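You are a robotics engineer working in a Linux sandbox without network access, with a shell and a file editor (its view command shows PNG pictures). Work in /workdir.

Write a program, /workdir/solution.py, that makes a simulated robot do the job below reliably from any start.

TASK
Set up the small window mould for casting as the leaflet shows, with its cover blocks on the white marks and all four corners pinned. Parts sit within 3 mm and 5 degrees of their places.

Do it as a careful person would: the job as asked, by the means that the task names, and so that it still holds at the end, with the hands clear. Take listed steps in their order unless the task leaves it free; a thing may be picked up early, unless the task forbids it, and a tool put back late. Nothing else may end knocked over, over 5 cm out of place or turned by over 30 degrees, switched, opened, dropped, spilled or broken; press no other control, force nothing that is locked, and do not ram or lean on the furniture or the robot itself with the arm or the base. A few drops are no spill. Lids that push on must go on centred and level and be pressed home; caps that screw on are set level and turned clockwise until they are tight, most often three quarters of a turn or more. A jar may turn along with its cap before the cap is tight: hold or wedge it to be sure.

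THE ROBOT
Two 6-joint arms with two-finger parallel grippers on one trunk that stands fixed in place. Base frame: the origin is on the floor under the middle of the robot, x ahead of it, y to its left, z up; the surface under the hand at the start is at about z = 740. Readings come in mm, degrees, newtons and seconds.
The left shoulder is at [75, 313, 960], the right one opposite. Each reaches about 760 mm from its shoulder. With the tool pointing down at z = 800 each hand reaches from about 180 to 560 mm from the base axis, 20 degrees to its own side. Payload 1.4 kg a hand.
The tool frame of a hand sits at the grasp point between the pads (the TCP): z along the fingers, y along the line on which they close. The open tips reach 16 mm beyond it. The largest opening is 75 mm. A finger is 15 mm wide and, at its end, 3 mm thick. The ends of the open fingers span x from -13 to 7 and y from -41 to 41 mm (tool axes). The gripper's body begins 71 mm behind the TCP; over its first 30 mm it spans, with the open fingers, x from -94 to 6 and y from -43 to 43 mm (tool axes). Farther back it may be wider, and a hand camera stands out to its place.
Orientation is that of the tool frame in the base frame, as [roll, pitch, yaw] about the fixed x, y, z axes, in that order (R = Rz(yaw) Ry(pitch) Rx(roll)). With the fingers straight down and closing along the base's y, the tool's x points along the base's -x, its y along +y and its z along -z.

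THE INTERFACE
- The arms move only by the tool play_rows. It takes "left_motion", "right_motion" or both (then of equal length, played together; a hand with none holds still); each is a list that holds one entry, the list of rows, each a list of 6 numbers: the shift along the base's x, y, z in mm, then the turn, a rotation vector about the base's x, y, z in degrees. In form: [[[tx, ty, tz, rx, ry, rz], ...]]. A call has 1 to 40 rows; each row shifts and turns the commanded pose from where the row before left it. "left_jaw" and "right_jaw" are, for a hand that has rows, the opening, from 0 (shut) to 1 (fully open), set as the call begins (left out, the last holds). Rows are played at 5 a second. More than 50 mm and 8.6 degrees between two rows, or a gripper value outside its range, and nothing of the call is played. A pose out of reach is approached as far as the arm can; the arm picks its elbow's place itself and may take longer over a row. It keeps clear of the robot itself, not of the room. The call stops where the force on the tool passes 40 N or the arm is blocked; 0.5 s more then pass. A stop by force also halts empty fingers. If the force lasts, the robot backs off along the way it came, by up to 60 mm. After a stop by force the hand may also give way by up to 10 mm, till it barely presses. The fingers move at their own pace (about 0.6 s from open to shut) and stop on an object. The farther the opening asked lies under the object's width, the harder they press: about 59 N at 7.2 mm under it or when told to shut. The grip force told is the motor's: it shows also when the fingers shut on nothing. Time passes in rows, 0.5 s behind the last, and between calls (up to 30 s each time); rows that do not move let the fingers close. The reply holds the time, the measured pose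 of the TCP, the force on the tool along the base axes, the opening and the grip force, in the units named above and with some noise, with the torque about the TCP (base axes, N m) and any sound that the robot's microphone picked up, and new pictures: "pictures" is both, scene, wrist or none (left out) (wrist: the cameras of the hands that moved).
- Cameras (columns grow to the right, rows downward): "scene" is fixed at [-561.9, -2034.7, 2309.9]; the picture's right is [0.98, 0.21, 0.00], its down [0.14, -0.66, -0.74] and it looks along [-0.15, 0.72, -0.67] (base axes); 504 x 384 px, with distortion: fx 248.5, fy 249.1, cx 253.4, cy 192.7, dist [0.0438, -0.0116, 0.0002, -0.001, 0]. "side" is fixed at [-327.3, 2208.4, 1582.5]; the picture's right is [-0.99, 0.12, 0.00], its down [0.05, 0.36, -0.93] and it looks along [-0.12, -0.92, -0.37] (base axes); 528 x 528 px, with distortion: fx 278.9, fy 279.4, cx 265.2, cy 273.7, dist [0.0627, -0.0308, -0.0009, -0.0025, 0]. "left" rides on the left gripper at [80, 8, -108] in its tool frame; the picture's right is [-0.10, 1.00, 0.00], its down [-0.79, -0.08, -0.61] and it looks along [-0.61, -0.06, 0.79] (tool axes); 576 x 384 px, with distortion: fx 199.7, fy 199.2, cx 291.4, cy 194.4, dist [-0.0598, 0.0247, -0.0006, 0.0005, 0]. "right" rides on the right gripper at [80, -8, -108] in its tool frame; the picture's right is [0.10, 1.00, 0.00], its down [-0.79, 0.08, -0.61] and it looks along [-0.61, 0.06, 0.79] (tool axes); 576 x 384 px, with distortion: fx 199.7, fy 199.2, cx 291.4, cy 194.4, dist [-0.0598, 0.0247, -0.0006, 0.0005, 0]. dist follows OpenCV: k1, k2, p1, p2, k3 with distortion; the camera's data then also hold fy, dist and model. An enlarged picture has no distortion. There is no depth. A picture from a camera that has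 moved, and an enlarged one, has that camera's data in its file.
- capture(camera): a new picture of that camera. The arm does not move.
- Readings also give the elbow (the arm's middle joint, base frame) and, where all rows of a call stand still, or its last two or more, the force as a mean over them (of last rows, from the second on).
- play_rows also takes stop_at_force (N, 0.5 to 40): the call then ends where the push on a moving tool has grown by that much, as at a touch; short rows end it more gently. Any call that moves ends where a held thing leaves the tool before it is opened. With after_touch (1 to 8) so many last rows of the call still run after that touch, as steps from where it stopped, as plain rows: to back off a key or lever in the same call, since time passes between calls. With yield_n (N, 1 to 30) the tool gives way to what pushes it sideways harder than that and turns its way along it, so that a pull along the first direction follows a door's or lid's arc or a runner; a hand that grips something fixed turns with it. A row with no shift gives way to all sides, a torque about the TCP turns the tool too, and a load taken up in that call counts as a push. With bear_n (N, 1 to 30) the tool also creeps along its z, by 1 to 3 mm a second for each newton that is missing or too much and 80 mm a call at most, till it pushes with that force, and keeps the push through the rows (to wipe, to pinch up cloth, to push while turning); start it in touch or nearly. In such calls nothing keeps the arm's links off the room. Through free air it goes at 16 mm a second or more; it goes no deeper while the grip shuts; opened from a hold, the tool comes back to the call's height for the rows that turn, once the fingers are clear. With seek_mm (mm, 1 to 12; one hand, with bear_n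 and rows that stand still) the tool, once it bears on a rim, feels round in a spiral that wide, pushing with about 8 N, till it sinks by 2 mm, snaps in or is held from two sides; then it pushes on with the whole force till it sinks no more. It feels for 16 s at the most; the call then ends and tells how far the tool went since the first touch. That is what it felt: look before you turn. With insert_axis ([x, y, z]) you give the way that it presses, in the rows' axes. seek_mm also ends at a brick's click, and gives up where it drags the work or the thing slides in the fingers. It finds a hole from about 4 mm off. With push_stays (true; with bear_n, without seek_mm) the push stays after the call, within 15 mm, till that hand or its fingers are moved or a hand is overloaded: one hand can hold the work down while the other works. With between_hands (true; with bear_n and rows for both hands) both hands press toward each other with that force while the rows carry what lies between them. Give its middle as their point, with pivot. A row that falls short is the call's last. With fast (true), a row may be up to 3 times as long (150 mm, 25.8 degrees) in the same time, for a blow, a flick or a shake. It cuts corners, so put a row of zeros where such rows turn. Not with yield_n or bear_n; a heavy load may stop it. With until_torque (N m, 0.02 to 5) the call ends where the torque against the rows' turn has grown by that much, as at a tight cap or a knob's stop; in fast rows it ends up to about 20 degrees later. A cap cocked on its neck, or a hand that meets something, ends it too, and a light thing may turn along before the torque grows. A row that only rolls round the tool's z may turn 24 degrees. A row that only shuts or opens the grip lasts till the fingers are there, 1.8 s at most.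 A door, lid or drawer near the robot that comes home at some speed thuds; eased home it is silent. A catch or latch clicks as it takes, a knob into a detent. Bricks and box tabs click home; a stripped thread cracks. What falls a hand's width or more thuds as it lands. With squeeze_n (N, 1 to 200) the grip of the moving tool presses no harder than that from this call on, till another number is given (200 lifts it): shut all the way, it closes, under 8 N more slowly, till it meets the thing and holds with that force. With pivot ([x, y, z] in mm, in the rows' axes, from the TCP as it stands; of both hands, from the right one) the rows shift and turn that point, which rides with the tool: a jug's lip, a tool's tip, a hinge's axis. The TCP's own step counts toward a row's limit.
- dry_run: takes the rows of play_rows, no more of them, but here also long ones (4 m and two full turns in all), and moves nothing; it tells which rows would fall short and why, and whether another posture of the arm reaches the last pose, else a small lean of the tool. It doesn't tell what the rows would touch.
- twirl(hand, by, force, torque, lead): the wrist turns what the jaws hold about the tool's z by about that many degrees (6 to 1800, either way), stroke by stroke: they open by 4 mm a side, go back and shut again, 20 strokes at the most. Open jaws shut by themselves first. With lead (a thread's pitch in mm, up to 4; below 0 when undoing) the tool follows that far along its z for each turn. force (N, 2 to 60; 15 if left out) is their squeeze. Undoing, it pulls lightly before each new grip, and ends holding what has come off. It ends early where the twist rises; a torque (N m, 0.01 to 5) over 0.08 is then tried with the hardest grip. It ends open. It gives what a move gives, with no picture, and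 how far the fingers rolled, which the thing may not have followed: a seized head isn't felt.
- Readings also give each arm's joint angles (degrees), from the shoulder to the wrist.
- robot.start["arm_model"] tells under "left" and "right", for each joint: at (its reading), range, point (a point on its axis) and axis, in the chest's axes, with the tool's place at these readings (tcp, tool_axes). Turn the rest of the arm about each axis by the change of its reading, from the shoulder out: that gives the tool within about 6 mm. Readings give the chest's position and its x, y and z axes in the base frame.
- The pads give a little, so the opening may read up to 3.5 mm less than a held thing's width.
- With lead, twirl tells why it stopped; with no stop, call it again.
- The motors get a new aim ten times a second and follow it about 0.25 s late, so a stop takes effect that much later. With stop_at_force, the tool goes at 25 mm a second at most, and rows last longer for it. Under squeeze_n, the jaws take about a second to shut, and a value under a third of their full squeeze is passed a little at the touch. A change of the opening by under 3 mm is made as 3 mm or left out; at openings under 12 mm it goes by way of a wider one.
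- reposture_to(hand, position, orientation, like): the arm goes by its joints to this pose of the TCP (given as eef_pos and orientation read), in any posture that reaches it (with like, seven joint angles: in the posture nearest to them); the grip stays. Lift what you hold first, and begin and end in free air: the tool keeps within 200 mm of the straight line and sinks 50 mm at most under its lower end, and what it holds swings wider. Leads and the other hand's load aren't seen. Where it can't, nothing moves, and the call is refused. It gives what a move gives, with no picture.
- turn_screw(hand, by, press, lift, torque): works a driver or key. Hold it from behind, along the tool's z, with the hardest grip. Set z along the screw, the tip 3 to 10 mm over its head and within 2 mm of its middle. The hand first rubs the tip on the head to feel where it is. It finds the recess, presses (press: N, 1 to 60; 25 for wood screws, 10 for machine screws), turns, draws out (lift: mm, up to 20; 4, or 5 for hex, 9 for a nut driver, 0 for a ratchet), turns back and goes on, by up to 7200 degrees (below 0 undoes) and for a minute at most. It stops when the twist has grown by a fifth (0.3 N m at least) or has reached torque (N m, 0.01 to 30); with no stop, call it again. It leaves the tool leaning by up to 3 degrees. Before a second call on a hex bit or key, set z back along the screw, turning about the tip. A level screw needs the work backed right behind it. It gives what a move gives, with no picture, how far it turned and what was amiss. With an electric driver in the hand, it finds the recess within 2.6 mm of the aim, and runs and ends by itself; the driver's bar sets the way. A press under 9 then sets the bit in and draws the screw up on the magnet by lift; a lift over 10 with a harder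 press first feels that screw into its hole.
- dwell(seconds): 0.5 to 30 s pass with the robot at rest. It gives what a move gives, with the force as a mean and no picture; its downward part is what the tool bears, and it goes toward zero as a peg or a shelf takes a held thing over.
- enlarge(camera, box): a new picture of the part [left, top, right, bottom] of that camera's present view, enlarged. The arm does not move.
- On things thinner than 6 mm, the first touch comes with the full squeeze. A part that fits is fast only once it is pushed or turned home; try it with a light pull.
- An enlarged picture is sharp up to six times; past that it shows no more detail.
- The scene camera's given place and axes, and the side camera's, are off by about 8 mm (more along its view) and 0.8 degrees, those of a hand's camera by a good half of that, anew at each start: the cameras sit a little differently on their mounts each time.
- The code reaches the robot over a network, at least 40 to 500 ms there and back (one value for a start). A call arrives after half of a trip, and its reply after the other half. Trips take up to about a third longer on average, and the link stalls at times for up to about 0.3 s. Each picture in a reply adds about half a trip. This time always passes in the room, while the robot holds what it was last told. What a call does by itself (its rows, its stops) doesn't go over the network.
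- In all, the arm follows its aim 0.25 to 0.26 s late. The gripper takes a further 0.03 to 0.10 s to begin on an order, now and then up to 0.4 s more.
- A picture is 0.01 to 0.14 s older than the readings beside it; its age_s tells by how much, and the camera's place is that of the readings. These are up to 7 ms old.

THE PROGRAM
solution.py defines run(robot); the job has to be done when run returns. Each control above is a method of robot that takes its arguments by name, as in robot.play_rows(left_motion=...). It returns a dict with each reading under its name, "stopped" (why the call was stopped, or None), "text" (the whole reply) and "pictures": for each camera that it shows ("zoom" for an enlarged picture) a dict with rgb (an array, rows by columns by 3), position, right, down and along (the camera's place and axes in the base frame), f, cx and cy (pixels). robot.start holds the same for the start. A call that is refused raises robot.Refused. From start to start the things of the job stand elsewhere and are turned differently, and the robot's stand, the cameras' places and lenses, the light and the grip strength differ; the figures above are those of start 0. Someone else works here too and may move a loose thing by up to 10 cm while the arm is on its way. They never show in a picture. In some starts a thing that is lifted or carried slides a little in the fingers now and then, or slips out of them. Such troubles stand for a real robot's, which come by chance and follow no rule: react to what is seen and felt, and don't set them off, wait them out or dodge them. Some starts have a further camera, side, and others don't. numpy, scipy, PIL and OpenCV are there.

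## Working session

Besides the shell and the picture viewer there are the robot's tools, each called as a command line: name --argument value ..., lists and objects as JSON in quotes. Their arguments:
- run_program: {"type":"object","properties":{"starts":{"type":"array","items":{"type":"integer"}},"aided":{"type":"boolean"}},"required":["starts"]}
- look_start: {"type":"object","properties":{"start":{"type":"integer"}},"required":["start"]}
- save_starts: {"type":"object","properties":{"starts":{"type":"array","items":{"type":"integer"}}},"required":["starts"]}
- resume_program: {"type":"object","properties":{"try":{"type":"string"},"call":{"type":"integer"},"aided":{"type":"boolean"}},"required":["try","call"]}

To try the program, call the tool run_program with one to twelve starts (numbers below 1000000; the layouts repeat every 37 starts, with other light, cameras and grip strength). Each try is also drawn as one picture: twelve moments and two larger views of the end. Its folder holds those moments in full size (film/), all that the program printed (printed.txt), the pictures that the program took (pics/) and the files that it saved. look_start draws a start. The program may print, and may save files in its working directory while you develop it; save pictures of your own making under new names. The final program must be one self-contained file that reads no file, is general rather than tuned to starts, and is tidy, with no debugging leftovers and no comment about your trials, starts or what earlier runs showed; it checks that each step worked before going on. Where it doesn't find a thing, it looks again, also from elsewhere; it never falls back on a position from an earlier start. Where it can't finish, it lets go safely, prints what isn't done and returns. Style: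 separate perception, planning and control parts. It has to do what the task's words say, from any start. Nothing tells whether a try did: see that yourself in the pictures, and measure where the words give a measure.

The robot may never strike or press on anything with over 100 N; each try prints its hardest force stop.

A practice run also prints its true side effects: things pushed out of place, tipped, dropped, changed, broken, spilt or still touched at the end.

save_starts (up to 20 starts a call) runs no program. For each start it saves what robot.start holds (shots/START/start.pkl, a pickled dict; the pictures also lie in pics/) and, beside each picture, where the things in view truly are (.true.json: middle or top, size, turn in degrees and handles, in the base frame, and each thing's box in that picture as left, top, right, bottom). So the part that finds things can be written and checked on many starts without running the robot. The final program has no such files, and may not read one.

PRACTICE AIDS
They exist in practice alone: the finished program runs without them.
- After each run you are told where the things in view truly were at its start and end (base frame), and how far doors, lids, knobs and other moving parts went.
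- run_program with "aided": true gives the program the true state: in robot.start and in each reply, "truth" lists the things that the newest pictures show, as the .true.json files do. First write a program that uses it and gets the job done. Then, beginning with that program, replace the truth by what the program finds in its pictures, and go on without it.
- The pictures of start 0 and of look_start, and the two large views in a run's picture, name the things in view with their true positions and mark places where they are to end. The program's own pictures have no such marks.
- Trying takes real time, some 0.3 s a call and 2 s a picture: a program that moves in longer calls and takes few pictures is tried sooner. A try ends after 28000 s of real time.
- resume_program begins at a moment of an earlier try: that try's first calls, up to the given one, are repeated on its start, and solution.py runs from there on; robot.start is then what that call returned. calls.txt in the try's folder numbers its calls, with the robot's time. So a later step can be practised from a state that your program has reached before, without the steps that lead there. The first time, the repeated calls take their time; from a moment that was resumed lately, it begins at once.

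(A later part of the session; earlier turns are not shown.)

```bash
cd /workdir; ls runs/049_start77 | tr '\n' ' '; tail -5 runs/049_start77/printed.txt | cut -c1-300; tail -8 runs/049_start77/log.txt | cut -c1-200; tail -3 runs/049_start77/calls.txt | cut -c1-200; echo ----100; grep -v "^    " runs/049_start100/log.txt | grep -n "stock corner\|RAKE\|IDENT\|^no \|^a " | cut -c1-180 | head -30
```

```text
calls.txt film film.png log.txt pics printed.txt solution.py state0075.pkl state0114.pkl state0148.pkl state0173.pkl state0196.pkl state0223.pkl state0259.pkl state0299.pkl state0348.pkl state0375.pkl state0402.pkl state0428.pkl     look 418 r fix[-0.3  0.2  0.3 -0.   0.   0. ]
    settle 419 x1 [-0.6  0.1  0.   0.1 -0.3  0. ]
    settle 422 x2 [ 0.1  0.3 -1.  -0.1  0.3  0. ]
  lower 422 True [-0.1 -0.3  2.   0.1 -0.3 -0. ]
    look 428 r fix[-0.1 -0.8  0.8 -0.   0.2 -0.1]
      measure n376 sup0.84 sc-1 d[-0.7 -0.2 -0.  -0.   0.  -0.1] sig[0.7 0.1 0.3] cam[-0.  0.  0.]
  CHECK 428 off [-0.7 -0.2 -0. ] [0.7 0.1]
STATE 428 cpu 150
426 1269.9 s play_rows
427 1270.1 s enlarge
428 1270.3 s enlarge
----100
8:  stock corner pin [((285.0), (281.0), (0.97), (0.83)), ((266.0), (166.0), (0.89), (0.85)), ((234.0), (349.0), (0.76), (0.84))] SHORT
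10:  stock corner pin [] FALLEN
11:  stock corner pin [] FALLEN
12:  stock corner pin [] FALLEN
13:  stock corner pin [] FALLEN
21:a cover block is not where it was
24:  IDENT 154 cover block at [ 160. -342.    3.] z-axis [-0. -0.  1.]
105:a corner pin is not where it was
107:  stock corner pin [((218.0), (368.0), (0.94), (0.84))] FALLEN
108:  IDENT 648 corner pin at [219. 368.   4.] z-axis [ 0.8  0.6 -0. ]
134:  stock corner pin [((434.0), (282.0), (0.74), (0.91))] FALLEN
135:  IDENT 830 corner pin at [440. 279.   4.] z-axis [ 0.  1. -0.]
137:  stock corner pin [] FALLEN
139:  stock corner pin [((443.0), (281.0), (0.74), (0.85))] FALLEN
140:  IDENT 904 corner pin at [440. 277.   4.] z-axis [ 0.  1. -0.]
142:  stock corner pin [] FALLEN
```

```bash
cd /workdir && for s in 106 79 90; do echo ---- $s; grep -v "^    " runs/049_start$s/log.txt | grep -v "^STATE\|picked\|lower\|CHECK\|REVIEW.*True" | cut -c1-190 | tail -n +1 | head -75; done
```

```text
---- 106
  stock long wall [((72.0), (516.0), (0.92), (0.53)), ((6.0), (346.0), (0.88), (0.47))] 
  stock short wall [((-6.0), (227.0), (0.86), (0.58)), ((-19.0), (296.0), (0.8), (0.56))] 
  stock core frame [((279.0), (9.0), (0.9), (0.56))] 
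  stock pin block [((210.0), (265.0), (0.94), (0.61))] 
  stock bar rest [((29.0), (-338.0), (0.49), (0.51))] 
  stock grille bar [((36.0), (-243.0), (0.91), (0.84)), ((29.0), (-320.0), (0.79), (0.84)), ((31.0), (-281.0), (0.74), (0.83)), ((28.0), (-358.0), (0.72), (0.84))] 
  stock ribbed rod [((24.0), (-395.0), (0.76), (0.72)), ((21.0), (-432.0), (0.73), (0.7))] 
  stock corner pin [((200.0), (171.0), (0.92), (0.88)), ((213.0), (347.0), (0.84), (0.67)), ((281.0), (235.0), (0.82), (0.69)), ((335.0), (194.0), (0.75), (0.8))] 
  stock cover block [((283.0), (-172.0), (0.82), (0.87)), ((264.0), (-366.0), (0.87), (0.57)), ((199.0), (-518.0), (0.81), (0.63)), ((-1.0), (-497.0), (0.71), (0.74))] 
MOVE 75 cover block right risk9.8 [  -1. -497.] lean0 -> [-17.   1.] lean0 stage grip[-0.5  0.  14.5] askew0
MOVE 100 cover block left risk4.5 [-16.   1.] lean6 -> [ 92. 100.] lean6 goal grip[-0.2  0.  14.5] askew0
MOVE 132 cover block right risk10.6 [ 201. -520.] lean36 -> [-9.  9.] lean36 stage grip[ 1.3  0.  15.9] askew0
MOVE 156 cover block right risk4.5 [-10.   9.] lean6 -> [  92. -100.] lean6 goal grip[-0.2  0.  14.5] askew0
a cover block is off its place
MOVE 183 cover block right risk5.8 [  93. -102.] lean24 -> [  92. -100.] lean24 goal grip[ 8.  0. 13.] askew0
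MOVE 217 cover block right risk12.0 [ 266. -367.] lean42 -> [-23. -24.] lean42 stage grip[ 1.5  0.  15.7] askew0
MOVE 243 cover block left risk5.4 [-22. -25.] lean18 -> [ -92. -100.] lean18 goal grip[-1.4  0.  16.4] askew0
  IDENT 286 cover block at [ 285. -173.    3.] z-axis [-0. -0.  1.]
MOVE 290 ribbed rod right risk7.6 [  25. -432.] lean16 -> [ 319. -267.] lean45 RAKE cover block [ 285. -173.] by [-96.  -3.] grip[-0.5  0.   9. ] askew0
RECOVER 307 [(None, False, 37.5), ('ribbed rod', False, 5.0)]
  IDENT 325 ribbed rod at [  22. -432.   15.] z-axis [-0.  -0.3  1. ]
  stock cover block [((201.0), (-176.0), (0.79), (0.88))] FALLEN
  IDENT 339 cover block at [ 202. -176.    3.] z-axis [-0.  0.  1.]
MOVE 339 cover block right risk11.3 [ 202. -176.] lean24 -> [-12.  -0.] lean24 stage grip[ 0.7  0.  16.2] askew0
MOVE 368 cover block left risk5.1 [-13.  -0.] lean18 -> [-92. 100.] lean18 goal grip[ 0.4  0.  16.4] askew0
MOVE 395 ribbed rod right risk25.6 [  27. -394.] lean0 -> [  0. -22.] lean0 stage grip[-0.5  0.   9. ] askew0
MOVE 421 ribbed rod right risk21.9 [  23. -432.] lean16 -> [ 0. 22.] lean6 stage grip[-0.5  0.   9. ] askew0
  IDENT 453 corner pin at [339. 196.   4.] z-axis [ 0.2  1.  -0. ]
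MOVE 457 ribbed rod left risk27.3 [  0. -23.] lean31 -> [316. 299.] lean30 RAKE corner pin [339. 196.] by [-38. -20.] grip[98.5  0.  22.9] askew0
RECOVER 476 [('ribbed rod', False, 5.0), (None, False, 23.8)]
  IDENT 499 ribbed rod at [  1. -24.  22.] z-axis [-0.  -0.5  0.9]
  stock corner pin [((302.0), (200.0), (0.85), (0.75))] FALLEN
  IDENT 514 corner pin at [301. 200.   4.] z-axis [ 0.2  1.  -0. ]
MOVE 519 ribbed rod right risk14.3 [  1. -24.] lean1 -> [-167.  -15.] lean0 stage grip[-0.5  0.  14. ] askew0
STOP 528 stopped in row 27 (right hand): the held thing left the tool; the commanded pose is now the measured one
the right arm stopped: stopped in row 27 (right hand): the held thing left the tool; the commanded pose is now the measured one
RECOVER 528 [(None, False, 23.8), ('ribbed rod', True, 0.0)]
  stock ribbed rod [((-152.0), (49.0), (0.9), (0.68))] FALLEN
  IDENT 547 ribbed rod at [-151.   48.    0.] z-axis [-0.1  0.1  1. ]
MOVE 559 ribbed rod left risk4.3 [ 1. 23.] lean0 -> [-92.   0.] lean0 goal grip[-0.5  0.   9. ] askew0
MOVE 608 ribbed rod left risk5.2 [-153.  -36.] lean31 -> [92.  0.] lean24 goal grip[-0.5  0.  14. ] askew0
a ribbed rod is not where it was
  stock ribbed rod [((-162.0), (17.0), (0.94), (0.76))] FALLEN
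  IDENT 636 ribbed rod at [-161.  -10.   -7.] z-axis [ 0. -0.  1.]
no ribbed rod can be taken to its place
  stock ribbed rod [((-157.0), (37.0), (0.92), (0.69))] FALLEN
  IDENT 654 ribbed rod at [-162.   -9.   -5.] z-axis [0. 0. 1.]
no ribbed rod can be taken to its place
  stock ribbed rod [((-157.0), (53.0), (0.87), (0.64))] FALLEN
  IDENT 672 ribbed rod at [-157.   54.   -1.] z-axis [ 0. -0.  1.]
MOVE 685 ribbed rod right risk19.3 [-157.   48.] lean15 -> [-168.  -42.] lean0 stage grip[-0.5  0.  14. ] askew0
STOP 694 stopped in row 6 (right hand): the held thing left the tool; the commanded pose is now the measured one
the right arm stopped: stopped in row 6 (right hand): the held thing left the tool; the commanded pose is now the measured one
RECOVER 694 [(None, False, 24.1), ('ribbed rod', True, 0.0)]
  stock ribbed rod [((-153.0), (-60.0), (0.94), (0.58))] FALLEN
  IDENT 712 ribbed rod at [-152.  -50.    1.] z-axis [-0. -0.  1.]
MOVE 729 ribbed rod left risk10.3 [-152.  -48.] lean27 -> [92.  0.] lean24 goal grip[-0.5  0.  14. ] askew0
STOP 749 stopped in row 7 (left hand): the held thing left the tool; the commanded pose is now the measured one
the left arm stopped: stopped in row 7 (left hand): the held thing left the tool; the commanded pose is now the measured one
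RECOVER 749 [('ribbed rod', True, 0.0), (None, False, 0.0)]
  stock ribbed rod [((91.0), (-9.0), (0.86), (0.22))] FALLEN
  IDENT 768 ribbed rod at [ 92. -13.  13.] z-axis [-0. -0.  1.]
REVIEW 779 cover block False [-2.  -2.   0.2] [2.8 1.4]
REVIEW 783 cover block False [-2.1 -1.9  0.2] [2.9 0.8]
MOVE 797 ribbed rod right risk21.0 [ 92. -13.] lean19 -> [-170.  -11.] lean18 stage grip[-0.5  0.  14. ] askew0
MOVE 829 cover block right risk5.9 [  90. -102.] lean24 -> [  92. -100.] lean24 goal grip[ 8.  0. 13.] askew0
MOVE 868 ribbed rod left risk11.9 [-170.   -9.] lean18 -> [92.  0.] lean18 goal grip[-0.5  0.  14. ] askew0
MOVE 908 grille bar right risk3.9 [  33. -281.] lean0 -> [ 0. 66.] lean15 goal grip[-0.5  0.   8. ] askew0
MOVE 937 grille bar right risk3.9 [  35. -245.] lean16 -> [ 0. 22.] lean6 goal grip[-0.5  0.   8. ] askew0
MOVE 963 grille bar right risk3.9 [  32. -322.] lean0 -> [  0. -22.] lean0 goal grip[-0.5  0.   8. ] askew0
a grille bar is off its place
EXC RuntimeError('dev limit') ['run:3029', 'run:2904', 'finish:2889', 'work:2859']
calls 987 t 3713.0 cpu 508 placed 8
wall {'reposture_to': 2, 'nreposture_to': 5, 'play_rows': 1325, 'nplay_rows': 640, 'play_rowsP': 245, 'nplay_rowsP': 198, 'enlarge': 132, 'nenlarge': 144}
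---- 79
  stock long wall [((14.0), (411.0), (0.93), (0.54)), ((108.0), (352.0), (0.96), (0.46))] 
  stock short wall [((-5.0), (291.0), (0.97), (0.66)), ((-6.0), (222.0), (0.92), (0.69))] 
  stock core frame [((257.0), (-6.0), (0.92), (0.58))] 
  stock pin block [((210.0), (265.0), (0.96), (0.7))] 
  stock bar rest [((-27.0), (-320.0), (0.62), (0.56))] 
  stock grille bar [((-27.0), (-303.0), (0.83), (0.82)), ((-19.0), (-262.0), (0.75), (0.8)), ((-15.0), (-226.0), (0.7), (0.78)), ((-29.0), (-340.0), (0.63), (0.79))] 
  stock ribbed rod [((-40.0), (-413.0), (0.8), (0.74)), ((-35.0), (-375.0), (0.7), (0.75))] 
  stock corner pin [((-17.0), (508.0), (0.91), (0.87)), ((321.0), (191.0), (0.89), (0.87)), ((245.0), (151.0), (0.91), (0.8)), ((285.0), (247.0), (0.86), (0.86))] 
  stock cover block [((139.0), (-275.0), (0.9), (0.77)), ((196.0), (-274.0), (0.86), (0.78)), ((192.0), (-176.0), (0.88), (0.66))] SHORT
MOVE 75 cover block right risk4.7 [ 139. -275.] lean18 -> [  92. -100.] lean18 goal grip[ 0.4  0.  14.4] askew0
MOVE 101 cover block right risk10.1 [ 196. -274.] lean24 -> [ 4. -8.] lean24 stage grip[ 0.7  0.  16.2] askew0
MOVE 124 cover block left risk4.4 [ 4. -9.] lean0 -> [ 92. 100.] lean0 goal grip[-0.5  0.  14.5] askew0
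MOVE 156 cover block right risk11.5 [ 193. -177.] lean30 -> [-23. -21.] lean30 stage grip[ 1.   0.  16.1] askew0
MOVE 184 cover block right risk5.5 [-23. -23.] lean6 -> [ -92. -100.] lean6 goal grip[-8.1  0.  17.3] askew0
  stock cover block [((-86.0), (102.0), (0.64), (0.84)), ((-1.0), (-238.0), (0.6), (0.5)), ((-8.0), (-263.0), (0.58), (0.5))] FALLEN
  IDENT 248 no cover block at [-85. 106.  15.]
  IDENT 252 no cover block at [  -1. -238.   31.]
  IDENT 258 no cover block at [  -8. -257.   36.]
  stock cover block [((-92.0), (101.0), (0.66), (0.87)), ((-111.0), (-256.0), (0.73), (0.5)), ((-64.0), (-261.0), (0.65), (0.51))] FALLEN
  IDENT 297 no cover block at [-90.  94.   0.]
  IDENT 304 no cover block at [-111. -262.   51.]
  IDENT 310 no cover block at [ -67. -267.   43.]
  stock cover block [((-98.0), (100.0), (0.86), (0.88))] FALLEN
  IDENT 349 no cover block at [-99.  97.  -5.]
  stock cover block [((-95.0), (102.0), (0.51), (0.9))] FALLEN
  IDENT 389 cover block at [-97. 100.  -4.] z-axis [ 0.1 -0.  -1. ]
MOVE 389 cover block left risk45.3 [-97. 100.] lean0 -> [ 11. -23.] lean3 stage grip[-0.5  0.1 18. ] askew1
a cover block is not where it was
EXC RuntimeError('dev limit') ['run:3029', 'run:2904', 'finish:2889', 'work:2859']
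calls 404 t 1622.9 cpu 329 placed 3
wall {'reposture_to': 1, 'nreposture_to': 2, 'play_rows': 486, 'nplay_rows': 240, 'play_rowsP': 154, 'nplay_rowsP': 132, 'enlarge': 22, 'nenlarge': 30}
---- 90
  stock long wall [((15.0), (353.0), (0.78), (0.57)), ((49.0), (544.0), (0.75), (0.5))] 
  stock short wall [((-41.0), (217.0), (0.89), (0.72)), ((-40.0), (429.0), (0.87), (0.65))] 
  stock core frame [((264.0), (-68.0), (0.86), (0.57))] 
  stock pin block [((209.0), (266.0), (0.94), (0.71))] 
  stock bar rest [((-39.0), (-318.0), (0.53), (0.57))] 
  stock grille bar [((-42.0), (-263.0), (0.8), (0.8)), ((-38.0), (-337.0), (0.73), (0.86)), ((-39.0), (-301.0), (0.71), (0.88)), ((-44.0), (-222.0), (0.7), (0.78))] 
  stock ribbed rod [((-36.0), (-412.0), (0.85), (0.72)), ((-36.0), (-377.0), (0.69), (0.74))] 
  stock corner pin [((266.0), (182.0), (0.92), (0.84)), ((318.0), (152.0), (0.91), (0.84)), ((4.0), (285.0), (0.78), (0.81)), ((176.0), (446.0), (0.67), (0.82))] 
  stock cover block [((288.0), (-267.0), (0.87), (0.81)), ((52.0), (-464.0), (0.85), (0.74)), ((218.0), (-443.0), (0.82), (0.74)), ((174.0), (-460.0), (0.74), (0.78))] 
MOVE 75 cover block right risk10.2 [  52. -464.] lean6 -> [-39. -65.] lean6 stage grip[-0.2  0.  14.5] askew0
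MOVE 100 cover block left risk4.6 [-41. -64.] lean12 -> [ 92. 100.] lean12 goal grip[ 0.1  0.  16.4] askew0
MOVE 133 cover block right risk7.6 [ 219. -442.] lean36 -> [  92. -100.] lean36 goal grip[ 7.7  0.  11.2] askew0
MOVE 176 cover block right risk6.1 [ 174. -460.] lean48 -> [-92. 100.] lean48 goal grip[ 1.7  0.  15.5] askew0
a cover block is off its place
MOVE 210 cover block left risk4.9 [-91. 101.] lean24 -> [-92. 100.] lean24 goal grip[ 0.7  0.  16.2] askew0
  IDENT 238 cover block at [ 289. -266.    3.] z-axis [-0. -0.  1.]
MOVE 242 ribbed rod right risk8.3 [ -31. -413.] lean16 -> [ 278. -158.] lean60 RAKE cover block [ 289. -266.] by [-145.  -59.] grip[-0.5  0.   9. ] askew0
RECOVER 258 [(None, False, 38.3), ('ribbed rod', False, 4.9)]
  IDENT 277 ribbed rod at [ -33. -412.   14.] z-axis [ 0.  -0.3  1. ]
  stock cover block [((154.0), (-314.0), (0.78), (0.9))] FALLEN
  IDENT 289 cover block at [ 155. -313.    3.] z-axis [-0. -0.  1.]
MOVE 289 cover block right risk10.8 [ 155. -313.] lean24 -> [-18.  -7.] lean24 stage grip[ 0.7  0.  16.2] askew0
MOVE 311 cover block left risk4.8 [-17.  -7.] lean24 -> [ -92. -100.] lean24 goal grip[ 0.7  0.  16.2] askew0
  IDENT 339 corner pin at [321. 151.   4.] z-axis [-0.8 -0.6 -0. ]
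MOVE 343 ribbed rod left risk15.7 [ -36. -412.] lean45 -> [335. 253.] lean61 RAKE corner pin [321. 151.] by [-144.  -45.] grip[99.5  0.   9. ] askew0
the left hand finds no free way
RECOVER 351 [('ribbed rod', False, 4.9), (None, False, 44.8)]
  IDENT 372 ribbed rod at [ -33. -413.   14.] z-axis [-0.   0.7  0.7]
  stock corner pin [((317.0), (151.0), (0.93), (0.87))] FALLEN
  IDENT 387 corner pin at [319. 151.   4.] z-axis [-0.8 -0.6 -0. ]
  IDENT 393 corner pin at [320. 150.   4.] z-axis [-0.8 -0.6 -0. ]
MOVE 397 ribbed rod left risk14.0 [ -37. -376.] lean34 -> [329. 264.] lean57 RAKE corner pin [320. 150.] by [-149.  -50.] grip[95.6  0.  36.6] askew0
the left hand finds no free way
RECOVER 406 [('ribbed rod', False, 4.9), (None, False, 44.8)]
  IDENT 425 ribbed rod at [ -33. -375.   15.] z-axis [-0.   0.5  0.9]
  stock corner pin [((322.0), (151.0), (0.92), (0.87))] FALLEN
  IDENT 440 corner pin at [320. 151.   4.] z-axis [-0.8 -0.6 -0. ]
  IDENT 446 corner pin at [321. 150.   4.] z-axis [-0.8 -0.6 -0. ]
MOVE 450 ribbed rod left risk17.2 [ -34. -415.] lean45 -> [325. 269.] lean62 RAKE corner pin [321. 150.] by [-146.  -54.] grip[99.5  0.   9. ] askew0
the left hand finds no free way
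RECOVER 459 [('ribbed rod', False, 4.9), (None, False, 44.8)]
  IDENT 480 ribbed rod at [ -33. -412.   15.] z-axis [-0.   0.7  0.7]
  stock corner pin [((318.0), (152.0), (0.9), (0.88))] FALLEN
  IDENT 495 corner pin at [320. 151.   4.] z-axis [-0.8 -0.6 -0. ]
  IDENT 501 corner pin at [321. 151.   4.] z-axis [-0.8 -0.6 -0. ]
MOVE 505 ribbed rod left risk19.4 [ -35. -376.] lean34 -> [322. 271.] lean56 RAKE corner pin [321. 151.] by [-144.  -56.] grip[95.6  0.  36.6] askew0
the left hand finds no free way
RECOVER 513 [('ribbed rod', False, 4.9), (None, False, 44.8)]
  IDENT 537 ribbed rod at [ -32. -376.   13.] z-axis [-0.   0.5  0.9]
  stock corner pin [((320.0), (151.0), (0.96), (0.85))] FALLEN
  IDENT 552 corner pin at [321. 151.   4.] z-axis [-0.8 -0.6 -0. ]
MOVE 557 ribbed rod left risk17.7 [ -33. -413.] lean47 -> [324. 269.] lean69 RAKE corner pin [321. 151.] by [-148.  -57.] grip[ 95.6   0.  -18.6] askew0
RECOVER 576 [('ribbed rod', False, 4.9), (None, False, 44.8)]
  IDENT 603 ribbed rod at [ -33. -414.   15.] z-axis [-0.   0.7  0.7]
  stock corner pin [((293.0), (178.0), (0.96), (0.79))] FALLEN
  IDENT 618 corner pin at [293. 178.   4.] z-axis [-0.7 -0.7 -0. ]
  IDENT 624 corner pin at [293. 178.   4.] z-axis [-0.7 -0.7 -0. ]
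MOVE 628 ribbed rod right risk4.4 [ -35. -413.] lean0 -> [-92.   0.] lean15 goal grip[-0.5  0.  12. ] askew0
MOVE 667 ribbed rod left risk10.2 [ -35. -378.] lean51 -> [92.  0.] lean42 goal grip[-0.5  0.  14. ] askew0
MOVE 705 grille bar left risk3.9 [ -45. -223.] lean19 -> [  0. -22.] lean12 goal grip[-0.5  0.   8. ] askew0
MOVE 731 grille bar right risk4.2 [ -37. -338.] lean18 -> [ 0. 66.] lean35 goal grip[-0.5  0.   8. ] askew0
MOVE 756 grille bar right risk4.2 [ -40. -299.] lean6 -> [ 0. 22.] lean31 goal grip[-0.5  0.   8. ] askew0
MOVE 786 grille bar right risk4.0 [ -42. -264.] lean6 -> [  0. -66.] lean16 goal grip[-0.5  0.   8. ] askew0
no core frame can be taken to its place
  stock core frame [((265.0), (-68.0), (0.94), (0.24)), ((244.0), (-67.0), (0.63), (0.36))] FALLEN
  IDENT 826 core frame at [265. -68.   6.] z-axis [-0. -0.  1.]
no core frame can be taken to its place
EXC RuntimeError('dev limit') ['run:3029', 'run:2904', 'finish:2889', 'work:2859']
calls 826 t 3560.5 cpu 463 placed 10
wall {'reposture_to': 1, 'nreposture_to': 2, 'play_rows': 1233, 'nplay_rows': 527, 'play_rowsP': 243, 'nplay_rowsP': 177, 'enlarge': 131, 'nenlarge': 120}
```

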